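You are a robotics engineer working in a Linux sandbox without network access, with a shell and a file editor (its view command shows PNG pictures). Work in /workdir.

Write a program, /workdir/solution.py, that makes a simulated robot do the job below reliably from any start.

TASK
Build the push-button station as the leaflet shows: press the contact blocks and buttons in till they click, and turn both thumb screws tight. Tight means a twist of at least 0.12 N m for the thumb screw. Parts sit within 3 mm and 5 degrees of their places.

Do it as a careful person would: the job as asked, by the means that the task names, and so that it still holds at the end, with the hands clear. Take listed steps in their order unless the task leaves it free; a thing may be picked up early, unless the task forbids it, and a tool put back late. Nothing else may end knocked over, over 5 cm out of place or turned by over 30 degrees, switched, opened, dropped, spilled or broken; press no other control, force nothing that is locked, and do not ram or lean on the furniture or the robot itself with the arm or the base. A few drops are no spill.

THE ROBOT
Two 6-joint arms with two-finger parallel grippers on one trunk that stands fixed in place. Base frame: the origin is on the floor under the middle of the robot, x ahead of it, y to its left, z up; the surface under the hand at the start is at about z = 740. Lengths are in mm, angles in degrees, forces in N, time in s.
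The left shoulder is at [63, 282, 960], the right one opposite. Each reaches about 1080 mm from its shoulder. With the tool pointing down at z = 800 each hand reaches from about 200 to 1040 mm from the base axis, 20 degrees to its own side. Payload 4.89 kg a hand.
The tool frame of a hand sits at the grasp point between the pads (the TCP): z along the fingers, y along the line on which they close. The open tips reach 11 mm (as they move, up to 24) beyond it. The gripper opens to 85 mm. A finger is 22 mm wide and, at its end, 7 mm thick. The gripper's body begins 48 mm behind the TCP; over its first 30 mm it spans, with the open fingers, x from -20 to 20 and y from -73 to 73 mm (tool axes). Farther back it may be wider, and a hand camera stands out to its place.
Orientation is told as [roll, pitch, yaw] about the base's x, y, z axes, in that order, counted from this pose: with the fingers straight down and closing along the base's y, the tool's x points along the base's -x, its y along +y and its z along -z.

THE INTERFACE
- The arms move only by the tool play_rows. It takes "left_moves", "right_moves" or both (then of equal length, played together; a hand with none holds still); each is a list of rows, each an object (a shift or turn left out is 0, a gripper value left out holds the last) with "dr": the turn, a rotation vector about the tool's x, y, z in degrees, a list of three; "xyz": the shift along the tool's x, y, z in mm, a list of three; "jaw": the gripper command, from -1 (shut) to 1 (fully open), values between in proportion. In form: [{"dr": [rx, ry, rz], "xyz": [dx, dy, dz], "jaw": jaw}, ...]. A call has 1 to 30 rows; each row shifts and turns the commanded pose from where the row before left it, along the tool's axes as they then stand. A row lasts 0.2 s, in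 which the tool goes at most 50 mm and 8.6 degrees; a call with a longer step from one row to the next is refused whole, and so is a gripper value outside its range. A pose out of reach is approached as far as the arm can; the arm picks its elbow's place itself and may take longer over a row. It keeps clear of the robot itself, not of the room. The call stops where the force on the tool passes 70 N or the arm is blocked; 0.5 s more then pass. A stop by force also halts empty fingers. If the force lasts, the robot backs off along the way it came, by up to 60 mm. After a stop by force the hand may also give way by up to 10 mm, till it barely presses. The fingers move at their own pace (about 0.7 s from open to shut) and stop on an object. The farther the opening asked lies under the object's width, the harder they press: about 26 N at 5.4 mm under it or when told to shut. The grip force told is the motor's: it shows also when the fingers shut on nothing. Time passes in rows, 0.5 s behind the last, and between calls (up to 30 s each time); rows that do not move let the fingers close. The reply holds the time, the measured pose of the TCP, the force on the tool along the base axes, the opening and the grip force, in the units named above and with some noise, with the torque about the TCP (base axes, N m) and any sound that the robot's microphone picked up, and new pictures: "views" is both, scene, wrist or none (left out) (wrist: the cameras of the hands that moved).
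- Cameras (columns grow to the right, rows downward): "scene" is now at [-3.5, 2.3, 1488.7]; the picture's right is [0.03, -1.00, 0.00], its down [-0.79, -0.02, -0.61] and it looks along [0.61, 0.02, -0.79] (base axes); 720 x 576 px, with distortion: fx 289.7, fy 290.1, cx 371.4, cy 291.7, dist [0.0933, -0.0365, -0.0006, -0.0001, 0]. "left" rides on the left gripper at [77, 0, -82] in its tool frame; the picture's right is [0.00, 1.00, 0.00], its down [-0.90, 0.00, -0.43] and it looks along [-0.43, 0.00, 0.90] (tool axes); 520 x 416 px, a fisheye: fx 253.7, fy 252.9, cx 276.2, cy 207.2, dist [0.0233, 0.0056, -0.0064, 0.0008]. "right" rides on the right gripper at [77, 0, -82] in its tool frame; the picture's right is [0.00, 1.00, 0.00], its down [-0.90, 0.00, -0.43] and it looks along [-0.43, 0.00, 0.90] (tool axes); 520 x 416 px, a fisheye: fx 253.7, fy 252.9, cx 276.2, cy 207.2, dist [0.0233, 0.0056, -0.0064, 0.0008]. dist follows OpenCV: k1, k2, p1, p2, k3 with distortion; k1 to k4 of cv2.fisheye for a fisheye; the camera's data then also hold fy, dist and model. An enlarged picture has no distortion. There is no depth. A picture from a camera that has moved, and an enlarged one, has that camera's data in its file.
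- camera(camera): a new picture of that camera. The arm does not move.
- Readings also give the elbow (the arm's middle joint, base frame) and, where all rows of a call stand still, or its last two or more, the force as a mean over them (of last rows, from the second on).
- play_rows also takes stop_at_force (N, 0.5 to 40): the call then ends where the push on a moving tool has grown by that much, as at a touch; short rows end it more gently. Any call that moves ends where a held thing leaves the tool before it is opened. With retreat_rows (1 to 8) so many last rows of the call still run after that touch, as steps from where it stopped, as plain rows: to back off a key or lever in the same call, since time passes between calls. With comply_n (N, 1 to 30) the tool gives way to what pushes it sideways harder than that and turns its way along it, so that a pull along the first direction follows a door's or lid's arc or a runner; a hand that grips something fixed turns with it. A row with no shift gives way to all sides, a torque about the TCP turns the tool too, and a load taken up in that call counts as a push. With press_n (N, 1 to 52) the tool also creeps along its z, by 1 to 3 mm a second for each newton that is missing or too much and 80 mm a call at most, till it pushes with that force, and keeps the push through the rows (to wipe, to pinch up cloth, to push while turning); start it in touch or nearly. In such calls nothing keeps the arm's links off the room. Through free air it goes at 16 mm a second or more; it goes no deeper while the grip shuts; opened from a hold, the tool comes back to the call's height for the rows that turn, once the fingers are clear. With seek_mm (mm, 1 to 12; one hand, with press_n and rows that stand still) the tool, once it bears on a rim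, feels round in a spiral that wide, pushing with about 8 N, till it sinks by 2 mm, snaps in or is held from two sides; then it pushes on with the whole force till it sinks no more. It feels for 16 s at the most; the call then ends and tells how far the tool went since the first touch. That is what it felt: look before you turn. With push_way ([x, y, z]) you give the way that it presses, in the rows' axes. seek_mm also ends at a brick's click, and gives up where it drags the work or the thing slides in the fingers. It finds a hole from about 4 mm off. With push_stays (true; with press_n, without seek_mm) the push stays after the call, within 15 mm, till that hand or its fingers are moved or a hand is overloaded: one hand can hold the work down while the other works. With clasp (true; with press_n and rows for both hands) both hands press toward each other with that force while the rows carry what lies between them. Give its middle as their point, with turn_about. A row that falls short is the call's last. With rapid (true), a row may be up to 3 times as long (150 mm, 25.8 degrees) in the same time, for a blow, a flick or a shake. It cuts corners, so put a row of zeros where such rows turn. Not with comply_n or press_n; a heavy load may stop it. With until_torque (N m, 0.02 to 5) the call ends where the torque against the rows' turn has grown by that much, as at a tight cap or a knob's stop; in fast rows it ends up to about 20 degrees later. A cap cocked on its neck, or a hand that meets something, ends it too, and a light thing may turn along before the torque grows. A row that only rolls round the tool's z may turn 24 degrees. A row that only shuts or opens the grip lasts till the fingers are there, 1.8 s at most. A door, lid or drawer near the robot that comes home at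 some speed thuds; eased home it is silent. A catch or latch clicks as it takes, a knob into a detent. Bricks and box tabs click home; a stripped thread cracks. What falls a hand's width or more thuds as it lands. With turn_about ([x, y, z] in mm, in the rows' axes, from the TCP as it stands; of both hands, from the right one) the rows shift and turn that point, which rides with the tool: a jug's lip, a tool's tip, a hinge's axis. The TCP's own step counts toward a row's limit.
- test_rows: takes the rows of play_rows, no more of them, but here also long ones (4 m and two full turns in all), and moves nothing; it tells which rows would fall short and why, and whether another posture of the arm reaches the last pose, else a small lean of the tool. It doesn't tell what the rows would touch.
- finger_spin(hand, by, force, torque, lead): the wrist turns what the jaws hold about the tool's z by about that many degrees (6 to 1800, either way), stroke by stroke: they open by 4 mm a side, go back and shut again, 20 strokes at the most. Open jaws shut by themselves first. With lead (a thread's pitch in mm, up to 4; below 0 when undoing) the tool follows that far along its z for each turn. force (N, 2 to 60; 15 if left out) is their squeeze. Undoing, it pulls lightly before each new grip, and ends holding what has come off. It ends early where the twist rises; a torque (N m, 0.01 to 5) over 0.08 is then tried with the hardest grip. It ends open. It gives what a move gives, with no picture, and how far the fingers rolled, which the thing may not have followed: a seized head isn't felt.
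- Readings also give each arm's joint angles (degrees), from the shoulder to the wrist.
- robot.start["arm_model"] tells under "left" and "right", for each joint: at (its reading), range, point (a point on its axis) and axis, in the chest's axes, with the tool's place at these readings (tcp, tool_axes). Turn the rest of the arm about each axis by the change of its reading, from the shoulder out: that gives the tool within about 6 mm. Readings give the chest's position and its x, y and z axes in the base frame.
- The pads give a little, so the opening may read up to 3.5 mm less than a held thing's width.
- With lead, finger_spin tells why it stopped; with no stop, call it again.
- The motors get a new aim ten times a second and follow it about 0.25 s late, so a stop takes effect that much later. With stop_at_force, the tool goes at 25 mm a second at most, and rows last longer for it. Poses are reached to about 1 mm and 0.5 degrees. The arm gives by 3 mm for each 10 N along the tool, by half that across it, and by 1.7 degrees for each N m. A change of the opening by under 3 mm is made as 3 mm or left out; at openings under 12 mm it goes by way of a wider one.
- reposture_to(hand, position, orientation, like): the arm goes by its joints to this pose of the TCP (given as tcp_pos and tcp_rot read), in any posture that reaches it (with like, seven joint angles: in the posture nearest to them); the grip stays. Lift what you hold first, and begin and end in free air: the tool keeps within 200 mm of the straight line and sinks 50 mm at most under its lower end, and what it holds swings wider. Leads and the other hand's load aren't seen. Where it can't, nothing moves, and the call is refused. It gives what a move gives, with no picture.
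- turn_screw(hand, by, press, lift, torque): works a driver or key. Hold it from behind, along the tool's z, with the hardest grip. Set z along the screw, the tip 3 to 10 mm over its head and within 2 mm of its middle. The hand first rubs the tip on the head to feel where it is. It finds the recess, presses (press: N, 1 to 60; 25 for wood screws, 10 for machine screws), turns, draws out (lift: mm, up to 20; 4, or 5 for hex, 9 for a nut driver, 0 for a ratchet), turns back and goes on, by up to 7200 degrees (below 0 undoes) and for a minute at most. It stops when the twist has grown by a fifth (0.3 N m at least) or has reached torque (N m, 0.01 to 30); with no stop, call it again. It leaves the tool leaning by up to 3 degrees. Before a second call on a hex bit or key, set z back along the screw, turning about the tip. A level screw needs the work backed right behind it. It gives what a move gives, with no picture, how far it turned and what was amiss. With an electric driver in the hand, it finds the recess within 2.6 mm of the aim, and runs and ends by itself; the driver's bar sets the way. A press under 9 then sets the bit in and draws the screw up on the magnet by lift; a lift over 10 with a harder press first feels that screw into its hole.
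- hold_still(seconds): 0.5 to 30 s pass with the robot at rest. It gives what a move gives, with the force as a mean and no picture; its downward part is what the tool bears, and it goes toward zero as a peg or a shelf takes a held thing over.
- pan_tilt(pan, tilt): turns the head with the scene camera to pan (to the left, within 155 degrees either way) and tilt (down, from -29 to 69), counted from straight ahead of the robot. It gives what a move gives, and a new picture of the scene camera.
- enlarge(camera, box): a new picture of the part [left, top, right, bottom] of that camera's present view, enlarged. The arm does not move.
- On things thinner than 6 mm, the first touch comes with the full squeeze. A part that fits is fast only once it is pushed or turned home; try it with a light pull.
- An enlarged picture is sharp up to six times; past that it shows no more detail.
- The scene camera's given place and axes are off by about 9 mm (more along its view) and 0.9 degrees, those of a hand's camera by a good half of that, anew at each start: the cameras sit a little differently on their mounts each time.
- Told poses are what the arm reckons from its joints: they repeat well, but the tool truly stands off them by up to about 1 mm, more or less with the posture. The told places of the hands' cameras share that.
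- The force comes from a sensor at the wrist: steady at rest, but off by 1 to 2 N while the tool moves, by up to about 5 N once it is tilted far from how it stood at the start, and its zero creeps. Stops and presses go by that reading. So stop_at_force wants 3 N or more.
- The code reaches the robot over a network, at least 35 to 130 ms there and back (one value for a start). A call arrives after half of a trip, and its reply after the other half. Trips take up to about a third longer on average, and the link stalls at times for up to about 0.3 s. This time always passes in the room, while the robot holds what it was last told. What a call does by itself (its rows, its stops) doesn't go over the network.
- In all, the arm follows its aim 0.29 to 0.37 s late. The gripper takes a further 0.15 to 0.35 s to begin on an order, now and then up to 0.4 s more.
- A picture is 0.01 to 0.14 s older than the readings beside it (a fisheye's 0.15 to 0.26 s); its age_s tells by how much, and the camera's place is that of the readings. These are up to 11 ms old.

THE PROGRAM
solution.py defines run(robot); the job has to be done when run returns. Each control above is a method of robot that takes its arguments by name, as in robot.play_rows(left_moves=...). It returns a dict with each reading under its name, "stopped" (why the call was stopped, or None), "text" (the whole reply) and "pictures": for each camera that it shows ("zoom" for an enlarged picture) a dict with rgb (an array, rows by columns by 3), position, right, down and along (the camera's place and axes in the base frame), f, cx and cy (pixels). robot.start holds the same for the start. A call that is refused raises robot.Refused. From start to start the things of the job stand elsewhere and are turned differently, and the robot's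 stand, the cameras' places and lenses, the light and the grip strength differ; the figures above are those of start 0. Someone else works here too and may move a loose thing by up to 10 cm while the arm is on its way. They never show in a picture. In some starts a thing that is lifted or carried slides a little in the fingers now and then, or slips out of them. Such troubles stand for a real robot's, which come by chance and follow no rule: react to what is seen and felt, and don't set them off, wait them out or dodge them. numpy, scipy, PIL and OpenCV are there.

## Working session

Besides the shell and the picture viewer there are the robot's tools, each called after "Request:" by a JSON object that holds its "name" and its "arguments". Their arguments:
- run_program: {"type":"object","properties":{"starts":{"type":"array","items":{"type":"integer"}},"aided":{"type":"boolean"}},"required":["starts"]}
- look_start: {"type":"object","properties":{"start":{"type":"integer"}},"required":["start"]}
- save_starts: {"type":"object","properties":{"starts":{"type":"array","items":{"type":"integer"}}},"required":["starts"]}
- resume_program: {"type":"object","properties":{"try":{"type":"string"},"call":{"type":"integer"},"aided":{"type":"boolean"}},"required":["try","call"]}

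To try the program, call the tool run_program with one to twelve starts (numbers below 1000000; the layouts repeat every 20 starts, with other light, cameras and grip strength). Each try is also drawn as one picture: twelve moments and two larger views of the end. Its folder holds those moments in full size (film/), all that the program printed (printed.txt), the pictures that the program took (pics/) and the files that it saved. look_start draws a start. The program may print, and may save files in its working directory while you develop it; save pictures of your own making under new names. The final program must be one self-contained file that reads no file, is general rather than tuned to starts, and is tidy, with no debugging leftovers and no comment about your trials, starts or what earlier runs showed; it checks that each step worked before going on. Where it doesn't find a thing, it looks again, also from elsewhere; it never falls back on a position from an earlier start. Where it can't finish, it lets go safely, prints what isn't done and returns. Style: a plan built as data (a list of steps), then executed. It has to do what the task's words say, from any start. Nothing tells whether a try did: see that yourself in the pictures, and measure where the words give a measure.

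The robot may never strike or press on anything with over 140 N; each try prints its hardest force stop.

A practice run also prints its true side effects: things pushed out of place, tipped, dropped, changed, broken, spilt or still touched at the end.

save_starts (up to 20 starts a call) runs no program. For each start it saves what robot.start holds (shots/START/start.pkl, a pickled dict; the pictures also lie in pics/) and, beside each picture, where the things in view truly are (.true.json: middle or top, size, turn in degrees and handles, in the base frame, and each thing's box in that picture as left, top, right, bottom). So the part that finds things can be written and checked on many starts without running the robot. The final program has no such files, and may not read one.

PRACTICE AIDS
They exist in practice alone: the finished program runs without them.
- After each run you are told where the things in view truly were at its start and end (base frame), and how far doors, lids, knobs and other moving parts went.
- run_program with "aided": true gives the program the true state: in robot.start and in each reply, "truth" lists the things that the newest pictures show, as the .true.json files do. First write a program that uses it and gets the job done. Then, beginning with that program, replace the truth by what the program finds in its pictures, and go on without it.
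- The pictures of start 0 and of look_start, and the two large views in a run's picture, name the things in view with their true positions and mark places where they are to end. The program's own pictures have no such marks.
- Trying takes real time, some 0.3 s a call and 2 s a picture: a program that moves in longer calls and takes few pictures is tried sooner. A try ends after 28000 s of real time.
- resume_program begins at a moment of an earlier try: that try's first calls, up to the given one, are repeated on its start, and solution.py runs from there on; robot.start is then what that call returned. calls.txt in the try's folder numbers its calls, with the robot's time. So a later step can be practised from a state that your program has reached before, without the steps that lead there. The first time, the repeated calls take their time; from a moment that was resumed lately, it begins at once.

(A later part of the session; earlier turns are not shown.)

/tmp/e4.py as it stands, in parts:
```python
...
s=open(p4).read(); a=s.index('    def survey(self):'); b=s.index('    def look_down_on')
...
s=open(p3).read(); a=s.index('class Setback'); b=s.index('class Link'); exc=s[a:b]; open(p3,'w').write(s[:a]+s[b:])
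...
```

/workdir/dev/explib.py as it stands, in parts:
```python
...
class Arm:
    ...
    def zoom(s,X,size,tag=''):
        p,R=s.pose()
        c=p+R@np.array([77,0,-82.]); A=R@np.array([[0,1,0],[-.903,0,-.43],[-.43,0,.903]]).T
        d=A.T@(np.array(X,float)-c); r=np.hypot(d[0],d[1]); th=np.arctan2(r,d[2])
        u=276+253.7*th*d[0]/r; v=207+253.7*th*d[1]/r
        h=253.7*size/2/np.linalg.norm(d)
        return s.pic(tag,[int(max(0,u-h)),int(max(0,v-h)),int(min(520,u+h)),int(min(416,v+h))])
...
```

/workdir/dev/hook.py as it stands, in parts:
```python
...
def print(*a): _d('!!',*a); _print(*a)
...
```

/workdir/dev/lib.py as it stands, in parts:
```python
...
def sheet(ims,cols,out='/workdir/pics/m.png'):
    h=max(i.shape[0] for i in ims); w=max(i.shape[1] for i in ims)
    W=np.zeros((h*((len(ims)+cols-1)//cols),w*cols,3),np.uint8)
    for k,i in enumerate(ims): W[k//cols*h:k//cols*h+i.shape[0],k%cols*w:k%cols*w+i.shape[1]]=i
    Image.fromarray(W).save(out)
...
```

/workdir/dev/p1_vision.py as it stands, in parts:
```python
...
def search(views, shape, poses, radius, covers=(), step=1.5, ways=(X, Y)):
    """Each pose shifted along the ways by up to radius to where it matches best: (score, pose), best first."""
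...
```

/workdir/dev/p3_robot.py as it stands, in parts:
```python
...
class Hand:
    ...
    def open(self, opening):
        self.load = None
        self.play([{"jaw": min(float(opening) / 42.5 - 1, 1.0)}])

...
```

Request:
{"name": "run_program", "arguments": {"starts": [40,44,45,47,52,54,58,59,46,53,41,49]}}

```text
start 40: the program ran to its end; ended at 1014 s after 396 calls; force stops 0; side effects: none; picture: runs/028_start40/film.png
truly, at the start (base frame, mm): station base middle [569.0, 43.0, 762.0], turned 98.0 degrees; station lid middle [722.0, -23.0, 753.0], turned 63.0 degrees; contact block middle [398.0, 67.0, 747.0], turned 76.0 degrees; push button middle [483.0, 2.0, 756.0], turned 165.0 degrees; contact block middle [390.0, 140.0, 747.0], turned 94.0 degrees; push button middle [593.0, -217.0, 756.0], turned -136.0 degrees; contact block middle [532.0, 277.0, 747.0], turned -151.0 degrees; push button middle [699.0, -268.0, 756.0], turned 133.0 degrees; contact block middle [444.0, 257.0, 747.0], turned 6.0 degrees; mushroom button middle [450.0, -248.0, 762.0], turned -17.0 degrees; thumb screw middle [769.0, 222.0, 759.0], turned 100.0 degrees; thumb screw middle [777.0, 173.0, 759.0], turned 100.0 degrees; stick box middle [440.0, -525.0, 754.0], turned -90.0 degrees; screw stand middle [773.0, 198.0, 750.0], turned -80.0 degrees; wrist camera middle [553.0, -570.0, 758.0], turned -86.0 degrees; shipping label middle [663.0, -580.0, 815.0], turned -90.0 degrees
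truly, at the end (base frame, mm): station base middle [567.0, 38.0, 762.0], turned 98.0 degrees; station lid middle [566.0, 46.0, 775.0], turned 98.0 degrees; contact block middle [575.0, -16.0, 758.0], turned 98.0 degrees; push button middle [575.0, -16.0, 791.0], turned -132.0 degrees; contact block middle [569.0, 26.0, 758.0], turned 98.0 degrees; push button middle [569.0, 25.0, 791.0], turned -67.0 degrees; contact block middle [563.0, 67.0, 758.0], turned 98.0 degrees; push button middle [563.0, 67.0, 791.0], turned 74.0 degrees; contact block middle [557.0, 109.0, 758.0], turned 98.0 degrees; mushroom button middle [557.0, 109.0, 796.0], turned -78.0 degrees; thumb screw middle [552.0, 147.0, 787.0], turned 80.0 degrees; thumb screw middle [581.0, -55.0, 787.0], turned 99.0 degrees
The station is built.

start 44: the program ran to its end; ended at 1050 s after 418 calls; force stops 0; side effects: none; picture: runs/028_start44/film.png
truly, at the start (base frame, mm): station base middle [582.0, 71.0, 762.0], turned -92.0 degrees; station lid middle [742.0, 202.0, 753.0], turned -86.0 degrees; contact block middle [672.0, -8.0, 747.0], turned -91.0 degrees; push button middle [540.0, -202.0, 756.0], turned 111.0 degrees; contact block middle [500.0, 338.0, 747.0], turned -37.0 degrees; push button middle [499.0, 27.0, 756.0], turned -150.0 degrees; contact block middle [399.0, 238.0, 747.0], turned 37.0 degrees; push button middle [671.0, -248.0, 756.0], turned 82.0 degrees; contact block middle [664.0, 309.0, 747.0], turned -87.0 degrees; mushroom button middle [551.0, -141.0, 762.0], turned -98.0 degrees; thumb screw middle [604.0, 295.0, 759.0], turned 74.0 degrees; thumb screw middle [590.0, 247.0, 759.0], turned 74.0 degrees; shipping label middle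 [663.0, -480.0, 815.0], turned -90.0 degrees; label feeder middle [701.0, -480.0, 777.0], turned -90.0 degrees; wrist camera middle [553.0, -470.0, 758.0], turned -86.0 degrees; screw stand middle [597.0, 271.0, 750.0], turned -106.0 degrees
truly, at the end (base frame, mm): station base middle [581.0, 70.0, 762.0], turned -95.0 degrees; station lid middle [580.0, 61.0, 775.0], turned -95.0 degrees; contact block middle [585.0, 124.0, 758.0], turned -95.0 degrees; push button middle [585.0, 124.0, 791.0], turned 167.0 degrees; contact block middle [578.0, 40.0, 758.0], turned 85.0 degrees; push button middle [582.0, 82.0, 791.0], turned -94.0 degrees; contact block middle [582.0, 82.0, 758.0], turned 85.0 degrees; push button middle [578.0, 41.0, 791.0], turned 150.0 degrees; contact block middle [575.0, -2.0, 758.0], turned 85.0 degrees; mushroom button middle [574.0, -1.0, 796.0], turned -52.0 degrees; thumb screw middle [571.0, -40.0, 787.0], turned -35.0 degrees; thumb screw middle [589.0, 163.0, 787.0], turned 42.0 degrees
second thumb screw: the thumb screw did not go in
The station is built.

start 45: the program ran to its end; ended at 1099 s after 433 calls; force stops 0; side effects: none; picture: runs/028_start45/film.png
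truly, at the start (base frame, mm): station base middle [458.0, 19.0, 762.0], turned -88.0 degrees; station lid middle [584.0, 50.0, 753.0], turned -112.0 degrees; contact block middle [371.0, 144.0, 747.0], turned -65.0 degrees; push button middle [490.0, -276.0, 756.0], turned 74.0 degrees; contact block middle [623.0, 258.0, 747.0], turned 31.0 degrees; push button middle [384.0, -432.0, 756.0], turned 136.0 degrees; contact block middle [355.0, 74.0, 747.0], turned 83.0 degrees; push button middle [380.0, 8.0, 756.0], turned -43.0 degrees; contact block middle [343.0, 316.0, 747.0], turned 63.0 degrees; mushroom button middle [406.0, -142.0, 762.0], turned -1.0 degrees; thumb screw middle [510.0, 305.0, 759.0], turned 114.0 degrees; thumb screw middle [531.0, 260.0, 759.0], turned 114.0 degrees; shipping label middle [563.0, -580.0, 815.0], turned -90.0 degrees; label feeder middle [601.0, -580.0, 777.0], turned -90.0 degrees; leaflet middle [787.0, 100.0, 873.0], turned -91.0 degrees; screw stand middle [521.0, 283.0, 750.0], turned -66.0 degrees
truly, at the end (base frame, mm): station base middle [457.0, 15.0, 762.0], turned -87.0 degrees; station lid middle [458.0, 6.0, 775.0], turned -88.0 degrees; contact block middle [457.0, 27.0, 758.0], turned 93.0 degrees; push button middle [455.0, 69.0, 791.0], turned 69.0 degrees; contact block middle [459.0, -15.0, 758.0], turned 93.0 degrees; push button middle [457.0, 27.0, 791.0], turned -160.0 degrees; contact block middle [455.0, 69.0, 758.0], turned 92.0 degrees; push button middle [459.0, -15.0, 791.0], turned -113.0 degrees; contact block middle [461.0, -57.0, 758.0], turned 92.0 degrees; mushroom button middle [461.0, -57.0, 796.0], turned 55.0 degrees; thumb screw middle [462.0, -96.0, 787.0], turned 86.0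 degrees; thumb screw middle [453.0, 108.0, 787.0], turned 87.0 degrees
green button: the green button has been moved
The station is built.

start 47: the program ran to its end; ended at 1020 s after 404 calls; force stops 0; side effects: none; picture: runs/028_start47/film.png
truly, at the start (base frame, mm): station base middle [430.0, 265.0, 762.0], turned -107.0 degrees; station lid middle [621.0, 68.0, 753.0], turned -85.0 degrees; contact block middle [703.0, 316.0, 747.0], turned 73.0 degrees; push button middle [534.0, -379.0, 756.0], turned 22.0 degrees; contact block middle [619.0, 285.0, 747.0], turned 82.0 degrees; push button middle [419.0, -51.0, 756.0], turned -8.0 degrees; contact block middle [296.0, 44.0, 747.0], turned 131.0 degrees; push button middle [303.0, 177.0, 756.0], turned 52.0 degrees; contact block middle [318.0, 237.0, 747.0], turned 94.0 degrees; mushroom button middle [456.0, -132.0, 762.0], turned -128.0 degrees; thumb screw middle [555.0, 338.0, 759.0], turned 86.0 degrees; thumb screw middle [552.0, 288.0, 759.0], turned 86.0 degrees; leaflet middle [800.0, -1.0, 873.0], turned -90.0 degrees; screw stand middle [554.0, 313.0, 750.0], turned -94.0 degrees; shipping label middle [563.0, -530.0, 815.0], turned -90.0 degrees; label feeder middle [601.0, -530.0, 777.0], turned -90.0 degrees
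truly, at the end (base frame, mm): station base middle [430.0, 262.0, 762.0], turned -107.0 degrees; station lid middle [428.0, 254.0, 775.0], turned -107.0 degrees; contact block middle [421.0, 233.0, 758.0], turned 72.0 degrees; push button middle [446.0, 314.0, 791.0], turned 91.0 degrees; contact block middle [446.0, 314.0, 758.0], turned 72.0 degrees; push button middle [434.0, 274.0, 791.0], turned 56.0 degrees; contact block middle [434.0, 274.0, 758.0], turned 73.0 degrees; push button middle [421.0, 234.0, 791.0], turned 91.0 degrees; contact block middle [409.0, 193.0, 758.0], turned 73.0 degrees; mushroom button middle [409.0, 194.0, 796.0], turned -90.0 degrees; thumb screw middle [397.0, 156.0, 787.0], turned 85.0 degrees; thumb screw middle [458.0, 351.0, 787.0], turned 57.0 degrees
The station is built.

start 52: the program ran to its end; ended at 1112 s after 435 calls; force stops 0; side effects: none; picture: runs/028_start52/film.png
truly, at the start (base frame, mm): station base middle [596.0, 116.0, 762.0], turned -79.0 degrees; station lid middle [702.0, 38.0, 753.0], turned 91.0 degrees; contact block middle [471.0, 11.0, 747.0], turned -134.0 degrees; push button middle [495.0, 180.0, 756.0], turned -13.0 degrees; contact block middle [510.0, 301.0, 747.0], turned -34.0 degrees; push button middle [498.0, -115.0, 756.0], turned -171.0 degrees; contact block middle [445.0, 124.0, 747.0], turned 38.0 degrees; push button middle [411.0, -232.0, 756.0], turned -6.0 degrees; contact block middle [454.0, 302.0, 747.0], turned 103.0 degrees; mushroom button middle [540.0, -212.0, 762.0], turned -8.0 degrees; thumb screw middle [576.0, 357.0, 759.0], turned 104.0 degrees; thumb screw middle [588.0, 309.0, 759.0], turned 104.0 degrees; screw stand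 middle [582.0, 333.0, 750.0], turned -76.0 degrees; shipping label middle [663.0, -480.0, 815.0], turned -90.0 degrees; stick box middle [440.0, -425.0, 754.0], turned -90.0 degrees; wrist camera middle [553.0, -470.0, 758.0], turned -86.0 degrees
truly, at the end (base frame, mm): station base middle [592.0, 116.0, 762.0], turned -82.0 degrees; station lid middle [593.0, 107.0, 775.0], turned -82.0 degrees; contact block middle [591.0, 128.0, 758.0], turned 98.0 degrees; push button middle [584.0, 169.0, 791.0], turned -60.0 degrees; contact block middle [597.0, 86.0, 758.0], turned 98.0 degrees; push button middle [590.0, 128.0, 791.0], turned -119.0 degrees; contact block middle [585.0, 170.0, 758.0], turned 98.0 degrees; push button middle [596.0, 86.0, 791.0], turned 62.0 degrees; contact block middle [603.0, 45.0, 758.0], turned 98.0 degrees; mushroom button middle [602.0, 45.0, 796.0], turned 61.0 degrees; thumb screw middle [608.0, 6.0, 787.0], turned 82.0 degrees; thumb screw middle [579.0, 208.0, 787.0], turned 92.0 degrees
red contact block: the fingers met 0 mm instead of the red block
The station is built.

start 54: the program ran to its end; ended at 1301 s after 524 calls; force stops 0; side effects: none; picture: runs/028_start54/film.png
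truly, at the start (base frame, mm): station base middle [507.0, 60.0, 762.0], turned -102.0 degrees; station lid middle [636.0, 46.0, 753.0], turned -90.0 degrees; contact block middle [480.0, 285.0, 747.0], turned -64.0 degrees; push button middle [381.0, -158.0, 756.0], turned -76.0 degrees; contact block middle [339.0, 442.0, 747.0], turned 172.0 degrees; push button middle [549.0, -141.0, 756.0], turned -127.0 degrees; contact block middle [465.0, 348.0, 747.0], turned 63.0 degrees; push button middle [376.0, 19.0, 756.0], turned 13.0 degrees; contact block middle [311.0, 208.0, 747.0], turned 163.0 degrees; mushroom button middle [397.0, -267.0, 762.0], turned -32.0 degrees; thumb screw middle [632.0, 360.0, 759.0], turned 104.0 degrees; thumb screw middle [644.0, 312.0, 759.0], turned 104.0 degrees; screw stand middle [638.0, 336.0, 750.0], turned -76.0 degrees; shipping label middle [563.0, -480.0, 815.0], turned -90.0 degrees; leaflet middle [795.0, 47.0, 873.0], turned -95.0 degrees; label feeder middle [601.0, -480.0, 777.0], turned -90.0 degrees
truly, at the end (base frame, mm): station base middle [502.0, 54.0, 762.0], turned -102.0 degrees; station lid middle [500.0, 46.0, 775.0], turned -102.0 degrees; contact block middle [513.0, 107.0, 758.0], turned 78.0 degrees; push button middle [514.0, 107.0, 791.0], turned -29.0 degrees; contact block middle [496.0, 25.0, 759.0], turned 78.0 degrees; push button middle [505.0, 66.0, 791.0], turned -80.0 degrees; contact block middle [505.0, 66.0, 758.0], turned 78.0 degrees; push button middle [496.0, 25.0, 791.0], turned 54.0 degrees; contact block middle [487.0, -16.0, 758.0], turned 78.0 degrees; mushroom button middle [487.0, -16.0, 796.0], turned 31.0 degrees; thumb screw middle [479.0, -54.0, 787.0], turned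 104.0 degrees; thumb screw middle [522.0, 145.0, 787.0], turned 77.0 degrees
second green contact block: the green block slipped out of the left hand
red contact block: the red block did not go in
red contact block: the red block slipped out of the right hand
The station is built.

start 58: the program ran to its end; ended at 1110 s after 464 calls; force stops 0; side effects: none; picture: runs/028_start58/film.png
truly, at the start (base frame, mm): station base middle [422.0, -171.0, 762.0], turned 91.0 degrees; station lid middle [527.0, 28.0, 753.0], turned 173.0 degrees; contact block middle [639.0, 233.0, 747.0], turned -131.0 degrees; push button middle [530.0, -360.0, 756.0], turned -8.0 degrees; contact block middle [734.0, 263.0, 747.0], turned 71.0 degrees; push button middle [527.0, -424.0, 756.0], turned -11.0 degrees; contact block middle [506.0, -71.0, 747.0], turned 173.0 degrees; push button middle [509.0, -212.0, 756.0], turned 3.0 degrees; contact block middle [520.0, 268.0, 747.0], turned 120.0 degrees; mushroom button middle [617.0, -417.0, 762.0], turned 170.0 degrees; thumb screw middle [726.0, 156.0, 759.0], turned 89.0 degrees; thumb screw middle [725.0, 106.0, 759.0], turned 89.0 degrees; stick box middle [490.0, -525.0, 754.0], turned -90.0 degrees; sensor box middle [490.0, -618.0, 758.0], turned -90.0 degrees; wrist camera middle [603.0, -570.0, 758.0], turned -86.0 degrees; shipping label middle [713.0, -580.0, 815.0], turned -90.0 degrees
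truly, at the end (base frame, mm): station base middle [421.0, -171.0, 762.0], turned 92.0 degrees; station lid middle [421.0, -162.0, 775.0], turned 92.0 degrees; contact block middle [422.0, -183.0, 758.0], turned 92.0 degrees; push button middle [423.0, -225.0, 791.0], turned -64.0 degrees; contact block middle [421.0, -141.0, 758.0], turned 92.0 degrees; push button middle [422.0, -183.0, 791.0], turned -68.0 degrees; contact block middle [423.0, -225.0, 758.0], turned -88.0 degrees; push button middle [421.0, -141.0, 791.0], turned 61.0 degrees; contact block middle [419.0, -99.0, 758.0], turned 92.0 degrees; mushroom button middle [419.0, -99.0, 796.0], turned 115.0 degrees; thumb screw middle [418.0, -60.0, 787.0], turned 74.0 degrees; thumb screw middle [424.0, -264.0, 787.0], turned 88.0 degrees
third green contact block: the green block has been moved
third green contact block: the green block slipped out of the left hand
The station is built.

start 59: the program ran to its end; ended at 1010 s after 408 calls; force stops 0; side effects: none; picture: runs/028_start59/film.png
truly, at the start (base frame, mm): station base middle [370.0, -55.0, 762.0], turned -173.0 degrees; station lid middle [512.0, 110.0, 753.0], turned 168.0 degrees; contact block middle [359.0, 36.0, 747.0], turned -15.0 degrees; push button middle [340.0, -243.0, 756.0], turned 55.0 degrees; contact block middle [482.0, 204.0, 747.0], turned 104.0 degrees; push button middle [568.0, -231.0, 756.0], turned 50.0 degrees; contact block middle [443.0, 292.0, 747.0], turned -151.0 degrees; push button middle [492.0, -144.0, 756.0], turned 51.0 degrees; contact block middle [342.0, 161.0, 747.0], turned 152.0 degrees; mushroom button middle [447.0, -216.0, 762.0], turned -140.0 degrees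; thumb screw middle [514.0, 310.0, 759.0], turned 93.0 degrees; thumb screw middle [516.0, 260.0, 759.0], turned 93.0 degrees; shipping label middle [513.0, -530.0, 815.0], turned -90.0 degrees; screw stand middle [515.0, 285.0, 750.0], turned -87.0 degrees; label feeder middle [551.0, -530.0, 777.0], turned -90.0 degrees; leaflet middle [763.0, -24.0, 873.0], turned -87.0 degrees
truly, at the end (base frame, mm): station base middle [369.0, -60.0, 762.0], turned -172.0 degrees; station lid middle [361.0, -61.0, 775.0], turned -172.0 degrees; contact block middle [423.0, -53.0, 758.0], turned 7.0 degrees; push button middle [423.0, -53.0, 791.0], turned 54.0 degrees; contact block middle [381.0, -58.0, 758.0], turned 7.0 degrees; push button middle [381.0, -58.0, 791.0], turned 49.0 degrees; contact block middle [340.0, -64.0, 758.0], turned 7.0 degrees; push button middle [340.0, -64.0, 791.0], turned 47.0 degrees; contact block middle [298.0, -69.0, 758.0], turned 7.0 degrees; mushroom button middle [298.0, -70.0, 796.0], turned -150.0 degrees; thumb screw middle [259.0, -75.0, 787.0], turned 79.0 degrees; thumb screw middle [461.0, -47.0, 787.0], turned 81.0 degrees
The station is built.

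start 46: the program ran to its end; ended at 1090 s after 437 calls; force stops 0; side effects: none; picture: runs/028_start46/film.png
truly, at the start (base frame, mm): station base middle [708.0, -278.0, 762.0], turned 174.0 degrees; station lid middle [701.0, -93.0, 753.0], turned 83.0 degrees; contact block middle [548.0, 12.0, 747.0], turned 73.0 degrees; push button middle [465.0, -146.0, 756.0], turned -95.0 degrees; contact block middle [513.0, 271.0, 747.0], turned 109.0 degrees; push button middle [658.0, -366.0, 756.0], turned -116.0 degrees; contact block middle [686.0, 79.0, 747.0], turned 61.0 degrees; push button middle [584.0, -88.0, 756.0], turned -96.0 degrees; contact block middle [590.0, 304.0, 747.0], turned -13.0 degrees; mushroom button middle [544.0, -425.0, 762.0], turned 109.0 degrees; thumb screw middle [724.0, 216.0, 759.0], turned 91.0 degrees; thumb screw middle [724.0, 166.0, 759.0], turned 91.0 degrees; shipping label middle [713.0, -580.0, 815.0], turned -90.0 degrees; wrist camera middle [603.0, -570.0, 758.0], turned -86.0 degrees; stick box middle [490.0, -525.0, 754.0], turned -90.0 degrees; label feeder middle [751.0, -580.0, 777.0], turned -90.0 degrees
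truly, at the end (base frame, mm): station base middle [702.0, -279.0, 762.0], turned 175.0 degrees; station lid middle [694.0, -278.0, 775.0], turned 175.0 degrees; contact block middle [756.0, -284.0, 758.0], turned 175.0 degrees; push button middle [756.0, -284.0, 791.0], turned -91.0 degrees; contact block middle [673.0, -276.0, 758.0], turned 175.0 degrees; push button middle [715.0, -280.0, 791.0], turned -118.0 degrees; contact block middle [714.0, -280.0, 758.0], turned 175.0 degrees; push button middle [673.0, -276.0, 791.0], turned -92.0 degrees; contact block middle [631.0, -272.0, 758.0], turned 174.0 degrees; mushroom button middle [631.0, -272.0, 796.0], turned 113.0 degrees; thumb screw middle [592.0, -269.0, 787.0], turned 60.0 degrees; thumb screw middle [795.0, -287.0, 787.0], turned 79.0 degrees
second thumb screw: the thumb screw slipped out of the left hand
The station is built.

start 53: the program ran to its end; ended at 1231 s after 617 calls; force stops 2, the hardest at 70 N; side effects: none; picture: runs/028_start53/film.png
truly, at the start (base frame, mm): station base middle [599.0, 39.0, 762.0], turned 76.0 degrees; station lid middle [721.0, 131.0, 753.0], turned -83.0 degrees; contact block middle [736.0, 341.0, 747.0], turned 127.0 degrees; push button middle [732.0, -69.0, 756.0], turned 166.0 degrees; contact block middle [394.0, 421.0, 747.0], turned -10.0 degrees; push button middle [485.0, -153.0, 756.0], turned -7.0 degrees; contact block middle [537.0, 223.0, 747.0], turned 173.0 degrees; push button middle [653.0, -172.0, 756.0], turned 2.0 degrees; contact block middle [529.0, 338.0, 747.0], turned -9.0 degrees; mushroom button middle [520.0, -301.0, 762.0], turned -125.0 degrees; thumb screw middle [631.0, 350.0, 759.0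], turned 84.0 degrees; thumb screw middle [626.0, 300.0, 759.0], turned 84.0 degrees; screw stand middle [629.0, 325.0, 750.0], turned -96.0 degrees; stick box middle [440.0, -425.0, 754.0], turned -90.0 degrees; shipping label middle [663.0, -480.0, 815.0], turned -90.0 degrees; wrist camera middle [553.0, -470.0, 758.0], turned -86.0 degrees
truly, at the end (base frame, mm): station base middle [587.0, 35.0, 762.0], turned 78.0 degrees; station lid middle [721.0, 131.0, 753.0], turned -83.0 degrees; contact block middle [585.0, 22.0, 758.0], turned 78.0 degrees; push button middle [732.0, -69.0, 756.0], turned 166.0 degrees; contact block middle [603.0, 104.0, 758.0], turned 78.0 degrees; push button middle [485.0, -153.0, 756.0], turned -7.0 degrees; contact block middle [576.0, -19.0, 758.0], turned 78.0 degrees; push button middle [653.0, -172.0, 756.0], turned 2.0 degrees; contact block middle [570.0, -210.0, 754.0], turned -90.0 degrees; mushroom button middle [520.0, -301.0, 762.0], turned -125.0 degrees; thumb screw middle [631.0, 350.0, 759.0], turned 84.0 degrees; thumb screw middle [626.0, 300.0, 759.0], turned 84.0 degrees
third green contact block: the green block did not go in
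red contact block: the right hand was held up: stopped in row 2 (right hand): the force on the tool passed its limit at 70 N (the readings are from after the stop); the commanded pose is now the measured one
red contact block: the red block met something on its way in
red contact block: the right hand has no clear way there
red contact block: the red block met something on its way in
red contact block: the red block sits too askew in the fingers
red contact block: the red block is not where it was seen
red contact block: the red block met something on its way in
red contact block: the right hand does not get there
red contact block: the red block met something on its way in
red contact block: the right hand does not get there
red contact block: the red block met something on its way in
red contact block: the red block met something on its way in
red contact block: the red block met something on its way in
red contact block: the red block sits too askew in the fingers
red contact block: the red block met something on its way in
red contact block: the red block met something on its way in
red contact block: the left hand was held up: stopped in row 2 (left hand): the force on the tool passed its limit at 70 N (the readings are from after the stop); the commanded pose is now the measured one
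red contact block: the red block met something on its way in
red contact block: the red block met something on its way in
red contact block: the red block met something on its way in
Not done: red contact block, lid, first thumb screw, second thumb screw, green button, blue button, white button, mushroom button

start 41: the program ran to its end; ended at 1265 s after 496 calls; force stops 0; side effects: none; picture: runs/028_start41/film.png
truly, at the start (base frame, mm): station base middle [478.0, 136.0, 762.0], turned -160.0 degrees; station lid middle [641.0, -153.0, 753.0], turned -117.0 degrees; contact block middle [489.0, -52.0, 747.0], turned -70.0 degrees; push button middle [409.0, -199.0, 756.0], turned 112.0 degrees; contact block middle [602.0, 319.0, 747.0], turned 107.0 degrees; push button middle [403.0, -106.0, 756.0], turned 141.0 degrees; contact block middle [479.0, 267.0, 747.0], turned 2.0 degrees; push button middle [554.0, 21.0, 756.0], turned -174.0 degrees; contact block middle [435.0, 317.0, 747.0], turned -99.0 degrees; mushroom button middle [503.0, -115.0, 762.0], turned -72.0 degrees; thumb screw middle [713.0, 219.0, 759.0], turned 68.0 degrees; thumb screw middle [694.0, 172.0, 759.0], turned 68.0 degrees; screw stand middle [703.0, 196.0, 750.0], turned -112.0 degrees; leaflet middle [864.0, -47.0, 873.0], turned -92.0 degrees
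truly, at the end (base frame, mm): station base middle [466.0, 159.0, 762.0], turned -145.0 degrees; station lid middle [458.0, 154.0, 775.0], turned -146.0 degrees; contact block middle [476.0, 166.0, 758.0], turned -145.0 degrees; push button middle [510.0, 190.0, 791.0], turned 117.0 degrees; contact block middle [441.0, 142.0, 758.0], turned 35.0 degrees; push button middle [476.0, 166.0, 791.0], turned 175.0 degrees; contact block middle [510.0, 190.0, 758.0], turned 34.0 degrees; push button middle [441.0, 142.0, 791.0], turned -176.0 degrees; contact block middle [407.0, 119.0, 758.0], turned 35.0 degrees; mushroom button middle [407.0, 119.0, 796.0], turned -68.0 degrees; thumb screw middle [375.0, 96.0, 787.0], turned 49.0 degrees; thumb screw middle [543.0, 212.0, 787.0], turned 52.0 degrees
third green contact block: the green block slipped out of the left hand
lid: the lid did not go in
The station is built.

start 49: the program ran to its end; ended at 1102 s after 425 calls; force stops 0; side effects: none; picture: runs/028_start49/film.png
truly, at the start (base frame, mm): station base middle [437.0, -8.0, 762.0], turned -80.0 degrees; station lid middle [629.0, 99.0, 753.0], turned 78.0 degrees; contact block middle [533.0, 185.0, 747.0], turned -56.0 degrees; push button middle [525.0, -16.0, 756.0], turned 131.0 degrees; contact block middle [541.0, 53.0, 747.0], turned 95.0 degrees; push button middle [621.0, -98.0, 756.0], turned -50.0 degrees; contact block middle [469.0, 296.0, 747.0], turned -161.0 degrees; push button middle [365.0, -302.0, 756.0], turned -111.0 degrees; contact block middle [391.0, 268.0, 747.0], turned 90.0 degrees; mushroom button middle [433.0, -209.0, 762.0], turned 147.0 degrees; thumb screw middle [525.0, 317.0, 759.0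], turned 93.0 degrees; thumb screw middle [527.0, 267.0, 759.0], turned 93.0 degrees; leaflet middle [840.0, 171.0, 873.0], turned -98.0 degrees; shipping label middle [613.0, -480.0, 815.0], turned -90.0 degrees; screw stand middle [526.0, 292.0, 750.0], turned -87.0 degrees; label feeder middle [651.0, -480.0, 777.0], turned -90.0 degrees
truly, at the end (base frame, mm): station base middle [438.0, -8.0, 762.0], turned -80.0 degrees; station lid middle [440.0, -17.0, 775.0], turned -80.0 degrees; contact block middle [436.0, 4.0, 758.0], turned 101.0 degrees; push button middle [428.0, 45.0, 791.0], turned 95.0 degrees; contact block middle [428.0, 45.0, 758.0], turned 101.0 degrees; push button middle [436.0, 4.0, 791.0], turned -121.0 degrees; contact block middle [443.0, -37.0, 758.0], turned 100.0 degrees; push button middle [443.0, -37.0, 791.0], turned -167.0 degrees; contact block middle [451.0, -78.0, 758.0], turned 100.0 degrees; mushroom button middle [451.0, -79.0, 796.0], turned -147.0 degrees; thumb screw middle [458.0, -117.0, 787.0], turned 41.0 degrees; thumb screw middle [421.0, 84.0, 787.0], turned 87.0 degrees
second thumb screw: the thumb screw did not go in
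second thumb screw: the thumb screw did not go in
The station is built.
```

```bash
cd /workdir; ls runs/028_start54 runs/028_start53; ls runs/028_start53/pics | head -5; ls runs/028_start53/pics | wc -l; head -c 1500 runs/028_start54/calls.txt; echo; grep -n -i "snap\|click" runs/028_start54/calls.txt | cut -c1-220
```

```text
runs/028_start53:
calls.txt
film
film.png
pics
printed.txt
solution.py

runs/028_start54:
calls.txt
film
film.png
pics
printed.txt
solution.py
000_left.json
000_left.png
000_right.json
000_right.png
000_scene.json
266
1 1.2 s pan_tilt
2 4.0 s play_rows
3 6.7 s play_rows
4 6.8 s enlarge
5 6.9 s enlarge
6 20.6 s test_rows
7 24.8 s play_rows
8 24.9 s enlarge
9 25.9 s test_rows
10 28.8 s play_rows
11 28.9 s enlarge
12 30.0 s test_rows
13 36.4 s play_rows
14 36.4 s enlarge
15 41.8 s play_rows
16 41.9 s test_rows
17 46.3 s play_rows
18 46.4 s enlarge
19 48.0 s test_rows
20 52.5 s play_rows
21 52.6 s enlarge
22 54.4 s test_rows
23 60.6 s play_rows
24 60.7 s enlarge
25 66.0 s play_rows
26 66.1 s enlarge
27 66.2 s enlarge
28 67.0 s enlarge
29 67.1 s enlarge
30 72.1 s enlarge
31 72.2 s enlarge
32 72.9 s test_rows
33 76.6 s play_rows
34 76.7 s enlarge
35 77.4 s test_rows
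36 81.2 s play_rows
37 81.3 s enlarge
38 82.5 s play_rows
39 83.7 s play_rows
40 87.2 s play_rows
41 88.5 s play_rows
42 90.3 s play_rows
43 91.6 s play_rows
44 91.9 s test_rows
45 98.2 s play_rows
46 99.4 s play_rows
47 99.5 s enlarge
48 99.8 s test_rows
49 104.5 s play_rows
50 106.3 s play_rows
51 108.6 s play_rows
52 110.2 s play_rows
53 111.5 s play_rows
54 113.5 s play_rows
55 118.0 s play_rows
56 118.2 s test_rows
57 123.2 s play_rows
58 123.3 s enlarge
59 124.9 s play_rows
60 126.8 s play_rows
61 128.0 s play_rows
62 129.1 s play_rows
63 130.3 s play_rows
64 131.7 s play_rows
65 139.7 s play_rows
66 142.5 s play_rows
67 144.0 s play_rows
68 145.6 s play_rows
69 150.3 s play_rows
70 150.4 s enlarge
71 150.5 s enlarge
72 151.3 s test_rows
73 156.1 s play_rows
74 156.2 s enlarge
75 156.8 s test_rows
76 160.3 s play_rows
77 160.4 
```

```bash
cd /workdir; python3 - <<'EOF'
for r,a,b in (('028_start54',0,260),('028_start53',100,215)):
    L=[l.split() for l in open(f'/workdir/runs/{r}/calls.txt')]
    t=0; out=[]
    for l in L:
        n=int(l[0]); d=float(l[1])-t; t=float(l[1])
        if a<=n<=b: out.append({'play_rows':f'{d:.1f}','enlarge':f'E{n}','test_rows':'t'}.get(l[3],l[3]))
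    print(r,' '.join(out)); print()
EOF
ls runs/028_start53/pics | tr '\n' ' ' | cut -c1-1500; cat runs/028_start53/pics/$(ls runs/028_start53/pics | grep json | sed -n 12p)
```

```text
028_start54 pan_tilt 2.8 2.7 E4 E5 t 4.2 E8 t 2.9 E11 t 6.4 E14 5.4 t 4.4 E18 t 4.5 E21 t 6.2 E24 5.3 E26 E27 E28 E29 E30 E31 t 3.7 E34 t 3.8 E37 1.2 1.2 3.5 1.3 1.8 1.3 t 6.3 1.2 E47 t 4.7 1.8 2.3 1.6 1.3 2.0 4.5 t 5.0 E58 1.6 1.9 1.2 1.1 1.2 1.4 8.0 2.8 1.5 1.6 4.7 E70 E71 t 4.8 E74 t 3.5 E77 1.3 3.5 1.2 1.7 1.5 t 4.3 1.7 3.8 E87 E88 t 4.8 E91 t 4.6 E94 t 6.8 0.9 E98 t 5.3 1.2 E102 t 3.7 E105 t 6.8 0.9 E109 t 3.2 E112 1.2 3.6 2.2 1.7 1.4 t 6.7 E120 t 3.7 1.8 2.3 1.4 1.3 2.0 4.7 t 4.8 E131 1.9 1.9 1.2 1.1 1.2 1.4 7.5 2.8 1.7 1.6 4.5 E143 E144 t 4.6 E147 t 2.3 E150 1.3 3.5 1.4 1.7 1.3 t 4.4 E158 t 4.9 1.6 2.3 1.3 2.0 2.0 4.1 t 3.8 1.1 E170 1.9 2.0 1.1 1.2 1.1 1.4 8.0 2.8 1.7 1.6 4.4 E182 E183 t 4.5 E186 t 2.5 E189 1.3 1.1 3.6 1.3 1.8 1.3 t 4.6 E198 t 4.8 1.5 2.3 1.6 1.3 2.0 4.1 t 4.0 E209 1.8 2.0 1.1 1.2 1.1 1.3 8.4 1.8 t 1.8 4.0 E221 E222 t 5.1 E225 t 4.8 E228 t 6.3 E231 t 2.9 E234 t 4.6 E237 t 6.7 1.0 E241 t 2.7 E244 1.3 2.9 1.4 1.7 1.4 t 3.7 3.7 1.3 2.0 3.7 E256 E257 t 5.0 E260

028_start53 1.9 1.1 1.4 9.2 2.7 1.8 1.5 4.5 1.1 E109 E110 t 4.3 E113 t 2.6 E116 1.2 3.5 1.6 1.9 1.3 t 3.9 E124 t 4.9 1.1 1.8 2.3 1.5 1.7 2.0 4.1 t 3.3 E136 1.9 1.9 1.1 1.1 1.2 1.3 12.5 1.8 t 3.7 E147 t 3.8 1.1 E151 1.7 1.9 1.1 1.1 1.2 1.3 8.4 2.7 17.0 E161 2.3 1.6 t 1.1 E166 2.3 1.3 2.1 2.7 1.6 t 1.7 E174 5.3 E176 E177 t 4.5 E180 t 2.5 E183 1.3 3.6 1.3 1.9 1.3 t 6.7 1.2 1.1 E193 t 3.8 1.1 1.5 2.3 1.8 1.3 1.9 4.8 t 5.5 E205 1.8 1.1 1.7 t 2.7 E211 t 2.7 E214 2.3

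000_left.json 000_left.png 000_right.json 000_right.png 000_scene.json 000_scene.png 001_scene.json 001_scene.png 005_zoom.json 005_zoom.png 006_zoom.json 006_zoom.png 010_zoom.json 010_zoom.png 014_zoom.json 014_zoom.png 019_zoom.json 019_zoom.png 024_zoom.json 024_zoom.png 028_zoom.json 028_zoom.png 033_zoom.json 033_zoom.png 036_zoom.json 036_zoom.png 037_zoom.json 037_zoom.png 038_zoom.json 038_zoom.png 039_zoom.json 039_zoom.png 040_zoom.json 040_zoom.png 042_zoom.json 042_zoom.png 047_zoom.json 047_zoom.png 050_zoom.json 050_zoom.png 060_zoom.json 060_zoom.png 074_zoom.json 074_zoom.png 089_zoom.json 089_zoom.png 090_zoom.json 090_zoom.png 093_zoom.json 093_zoom.png 097_zoom.json 097_zoom.png 107_zoom.json 107_zoom.png 122_zoom.json 122_zoom.png 136_zoom.json 136_zoom.png 137_zoom.json 137_zoom.png 140_zoom.json 140_zoom.png 144_zoom.json 144_zoom.png 153_zoom.json 153_zoom.png 166_zoom.json 166_zoom.png 179_zoom.json 179_zoom.png 184_zoom.json 184_zoom.png 196_zoom.json 196_zoom.png 201_zoom.json 201_zoom.png 209_zoom.json 209_zoom.png 212_zoom.json 212_zoom.png 213_zoom.json 213_zoom.png 216_zoom.json 216_zoom.png 219_zoom.json 219_zoom.png 230_zoom.json 230_zoom.png 243_zoom.json 243_zoom.png 249_zoom.json 249_zoom.png 252_zoom.json 252_zoom.png 259_zoom.json 259_zoom.png 262_zoom.json 262_zoom.png 270_zoom.json 270_zoom.png 271_zoom.json 271_zoom.png 275_zoom.json 275_zoom.png 278_zoom.json 278_zoom.png 283_zoom.json 283_zoom.png 286_zoom.json 286_zoom.png 295_zoom.
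{"position": [560.2, 94.7, 965.4], "right": [0.8585, 0.5129, -0.0022], "down": [0.4635, -0.7737, 0.4319], "along": [0.2199, -0.3718, -0.9019], "f": 261.8, "cx": 259.1, "cy": 350.7, "age_s": 0.207}
```

```bash
cd /workdir; grep -h "FITTED.*block" runs/0*/dbg.txt | sed 's/.*, \(.*\)\] tilt/\1 tilt/' | sort | uniq -c; python3 - <<'EOF'
import pickle,glob,collections
C=collections.Counter()
for d in sorted(glob.glob('/workdir/runs/02[1237]_*')):
    V=pickle.load(open(d+'/views.pkl','rb'))
    z=[(r['n'],r['fitted'],sorted(u['centre'][2] for u in r['truth'] if u['name']=='contact block' and 756<u['centre'][2]<762 and u['tilt']<3)) for r in V if r['truth']]
    odd=[x for x in z if any(v!=758 for v in x[2])]
    if odd: print(d[-11:],odd[:3],len(odd),len(z))
EOF
cat > /tmp/t.py <<'EOF'
exec(open('/workdir/dev/lib.py').read())
fs=sorted(glob.glob('/workdir/runs/028_start53/pics/*zoom.png'))
ims=[cv2.resize(np.array(Image.open(f).convert('RGB')),(460,460)) for f in fs if os.path.basename(f)[:3] in('166','179','184','196','201','209')]
sheet(ims,3)
EOF
python3 /tmp/t.py
```

```text
     68 0.0 tilt 0
      1 0.0 tilt 180
021_start12 [(112, 3, [758.0, 758.0, 759.0]), (113, 4, [758.0, 758.0, 759.0]), (114, 4, [758.0, 758.0, 759.0])] 299 411
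027_start37 [(29, 3, [758.0, 758.0, 758.0, 759.0]), (30, 3, [758.0, 758.0, 758.0, 759.0]), (31, 3, [758.0, 758.0, 758.0, 759.0])] 6 68
```

View /workdir/pics/m.png

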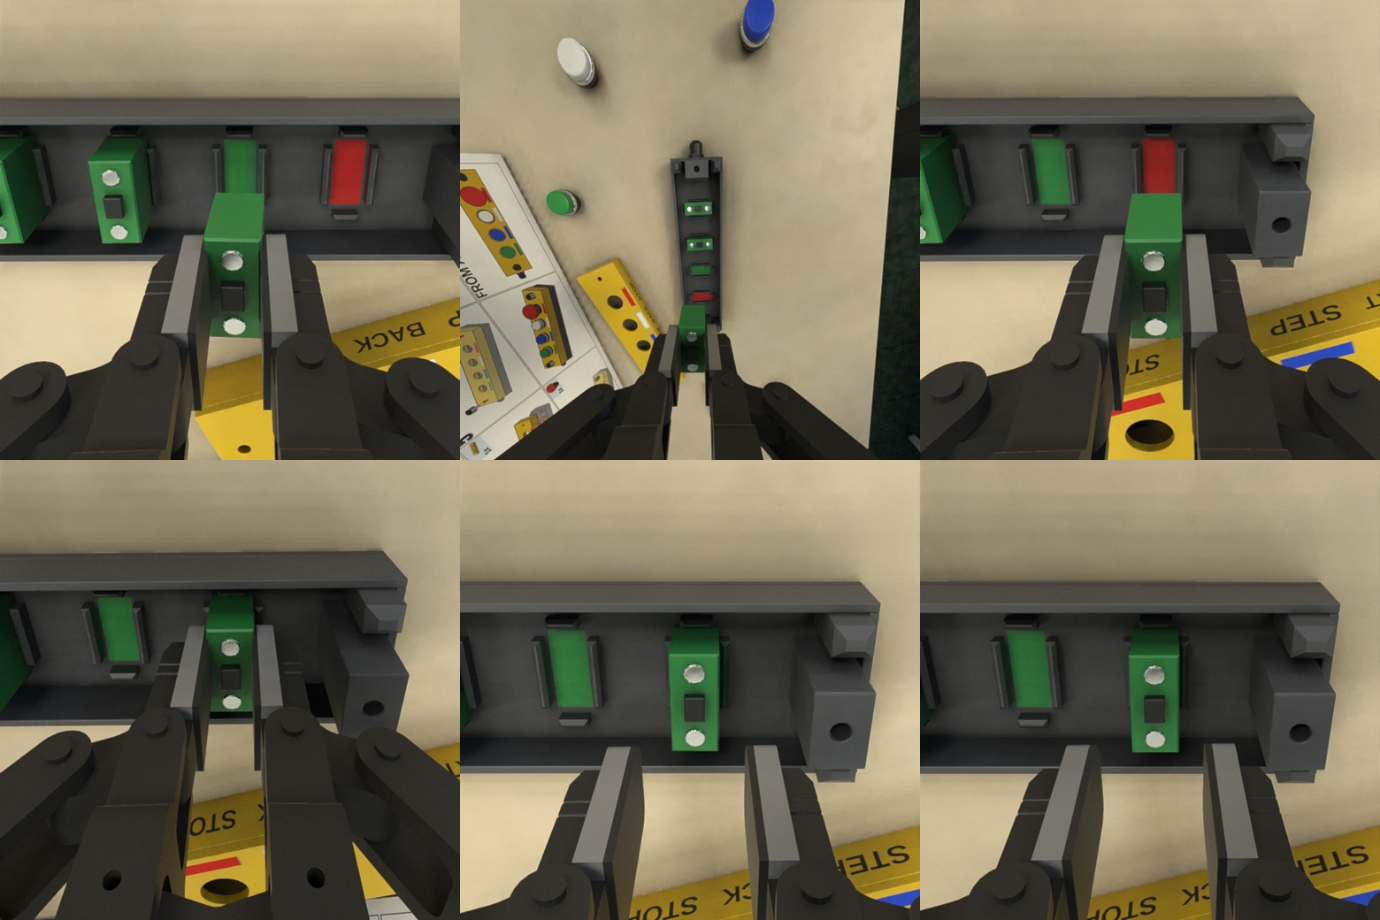

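```bash
cd /workdir; python3 - <<'EOF'
import pickle,glob,collections,re
V=pickle.load(open('/workdir/runs/021_start12/views.pkl','rb')); last=None
for r in V[:118]:
    if r['truth']:
        z=[(u['centre'],u['tilt']) for u in r['truth'] if u['name']=='contact block' and u['centre'][2]>752]
        k=[c[2] for c,_ in z]
        if k!=last and r['who']=='survey': print(r['n'],r['fitted'],z); last=k
S=[]
for d in glob.glob('/workdir/runs/02[2-7]_*'):
    for l in open(d+'/dbg.txt'):
        m=re.search(r'sight_station.* s(\d\.\d+)',l)
        if m: S.append((float(m[1]),d[-11:],l.split()[1]))
S.sort(); print(len(S),S[:25],[S[int(len(S)*q)][0] for q in (.02,.05,.1,.5)])
EOF
grep -h -A2 "press .* 36 ->" runs/02*/dbg.txt | cut -c1-140 | head -5;  for f in runs/02*/dbg.txt; do grep -H -B1 "press .* 36 ->" $f | grep -v "^--" | cut -c6-130; done | head -60
```

```text
0 0 []
14 1 [([584.0, 168.0, 758.0], 0)]
20 2 [([583.0, 166.0, 758.0], 0), ([591.0, 125.0, 758.0], 0)]
26 3 [([582.0, 164.0, 758.0], 0), ([599.0, 82.0, 758.0], 0), ([590.0, 123.0, 758.0], 0)]
32 3 [([582.0, 164.0, 758.0], 0), ([599.0, 82.0, 758.0], 0), ([590.0, 123.0, 758.0], 0), ([607.0, 41.0, 758.0], 0)]
76 3 [([528.0, 309.0, 769.0], 27), ([580.0, 243.0, 769.0], 27), ([554.0, 276.0, 769.0], 27), ([609.0, 194.0, 762.0], 116)]
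81 3 [([526.0, 299.0, 768.0], 22), ([579.0, 235.0, 768.0], 22), ([553.0, 267.0, 768.0], 22), ([591.0, 209.0, 761.0], 70)]
103 3 [([645.0, -318.0, 758.0], 0), ([636.0, -277.0, 758.0], 0), ([696.0, -265.0, 754.0], 0)]
113 4 [([645.0, -320.0, 758.0], 0), ([636.0, -279.0, 758.0], 0), ([618.0, -197.0, 759.0], 0)]
829 [(0.52, '/023_start7', 'v122'), (0.53, '/022_start7', 'v31'), (0.53, '/023_start8', 'v45'), (0.53, '027_start31', 'v40'), (0.54, '/022_start4', 'v34'), (0.54, '022_start14', 'v39'), (0.55, '/023_start3', 'v47'), (0.56, '/022_start6', 'v31'), (0.57, '/023_start1', 'v66'), (0.57, '022_start12', 'v32'), (0.57, '027_start30', 'v32'), (0.58, '026_start13', 'v95'), (0.58, '027_start37', 'v38'), (0.59, '/026_start5', 'v40'), (0.59, '023_start18', 'v56'), (0.59, '025_start13', 'v123'), (0.59, '025_start13', 'v173'), (0.59, '026_start13', 'v124'), (0.6, '/023_start2', 'v135'), (0.6, '022_start12', 'v31'), (0.6, '025_start13', 'v171'), (0.6, '027_start28', 'v32'), (0.61, '/022_start0', 'v65'), (0.61, '/022_start0', 'v93'), (0.61, '/022_start5', 'v31')] [0.59, 0.62, 0.64, 0.78]
329 v32 press right 36 -> None [426.7 280.1 795.8] 
330 v32    play_rows {'hardest press of base, trunk or arm so far': '82 N', 'stops so far': 4}
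331 v32    play_rows {'hardest press of base, trunk or arm so far': '82 N', 'stops so far': 4}
--
424 v37 press right 36 -> None [559.9  64.7 796. ] 
020_start7/dbg.txt-329 v32    play_rows {'hardest press of base, trunk or arm so far': '82 N', 'stops so far': 4}
020_start7/dbg.txt:329 v32 press right 36 -> None [426.7 280.1 795.8] 
022_start0/dbg.txt-421 v37 feel  -> 3.32 [0.4 0.4 3.3] 
022_start0/dbg.txt:424 v37 press right 36 -> None [559.9  64.7 796. ] 
022_start4/dbg.txt-362 v29 feel  -> 3.01 [0.1 0.4 3. ] 
022_start4/dbg.txt:365 v29 press right 36 -> None [575.   -6.8 795.9] 
023_start10/dbg.txt-1140 v84    play_rows {'heard': 'snap'}
023_start10/dbg.txt:1140 v84 press right 36 -> None [349.1  -5.4 830.8] 
023_start10/dbg.txt-1262 v98    play_rows {'heard': 'snap'}
023_start10/dbg.txt:1262 v98 press right 36 -> None [352.8 -89.2 841.9] 
023_start19/dbg.txt-960 v67    play_rows {'heard': 'snap'}
023_start19/dbg.txt:960 v67 press right 36 -> None [382.5 -54.4 830.6] 
023_start2/dbg.txt-1974 v162    play_rows {'heard': 'snap'}
023_start2/dbg.txt:1974 v162 press left 36 -> None [513.4  44.2 831.1] 
026_start19/dbg.txt-1367 v104 feel  -> 5.78 [0.1 0.1 5.8] 
026_start19/dbg.txt:1370 v104 press right 36 -> None [335.1 -57.4 795.6] 
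027_start37/dbg.txt-402 v34    play_rows {'heard': 'snap'}
027_start37/dbg.txt:402 v34 press right 36 -> None [505.1 -33.9 795.5] 
```

```bash
cd /workdir; ls runs/028_start54/pics/*zoom.png | xargs -n1 basename | cut -c1-3 | tr '\n' ' '; cat > /tmp/t.py <<'EOF'
exec(open('/workdir/dev/lib.py').read())
fs=sorted(glob.glob('/workdir/runs/028_start54/pics/*zoom.png'))
E=[int(l.split()[0]) for l in open('/workdir/runs/028_start54/calls.txt') if 'enlarge' in l]
M=dict(zip(E,fs))
ims=[cv2.resize(np.array(Image.open(M[e]).convert('RGB')),(345,345)) for e in (170,209,225,228,231,234,237,241,244,260)+tuple(e for e in E if e>260)[:2]]
sheet(ims,4)
EOF
python3 /tmp/t.py
```

```text
005 006 010 014 018 023 027 032 035 036 037 038 039 041 044 048 061 075 091 092 095 099 111 112 115 119 123 128 132 136 140 149 162 175 176 180 183 192 205 218 219 222 226 235 247 260 261 265 268 271 275 278 282 286 298 299 303 306 309 313 321 334 346 347 352 355 363 376 378 379 382 385 393 405 424 426 427 432 435 444 453 473 475 476 479 482 492 503 504 507 510 519 529 530 533 536 544 554 555 558 561 570 
```

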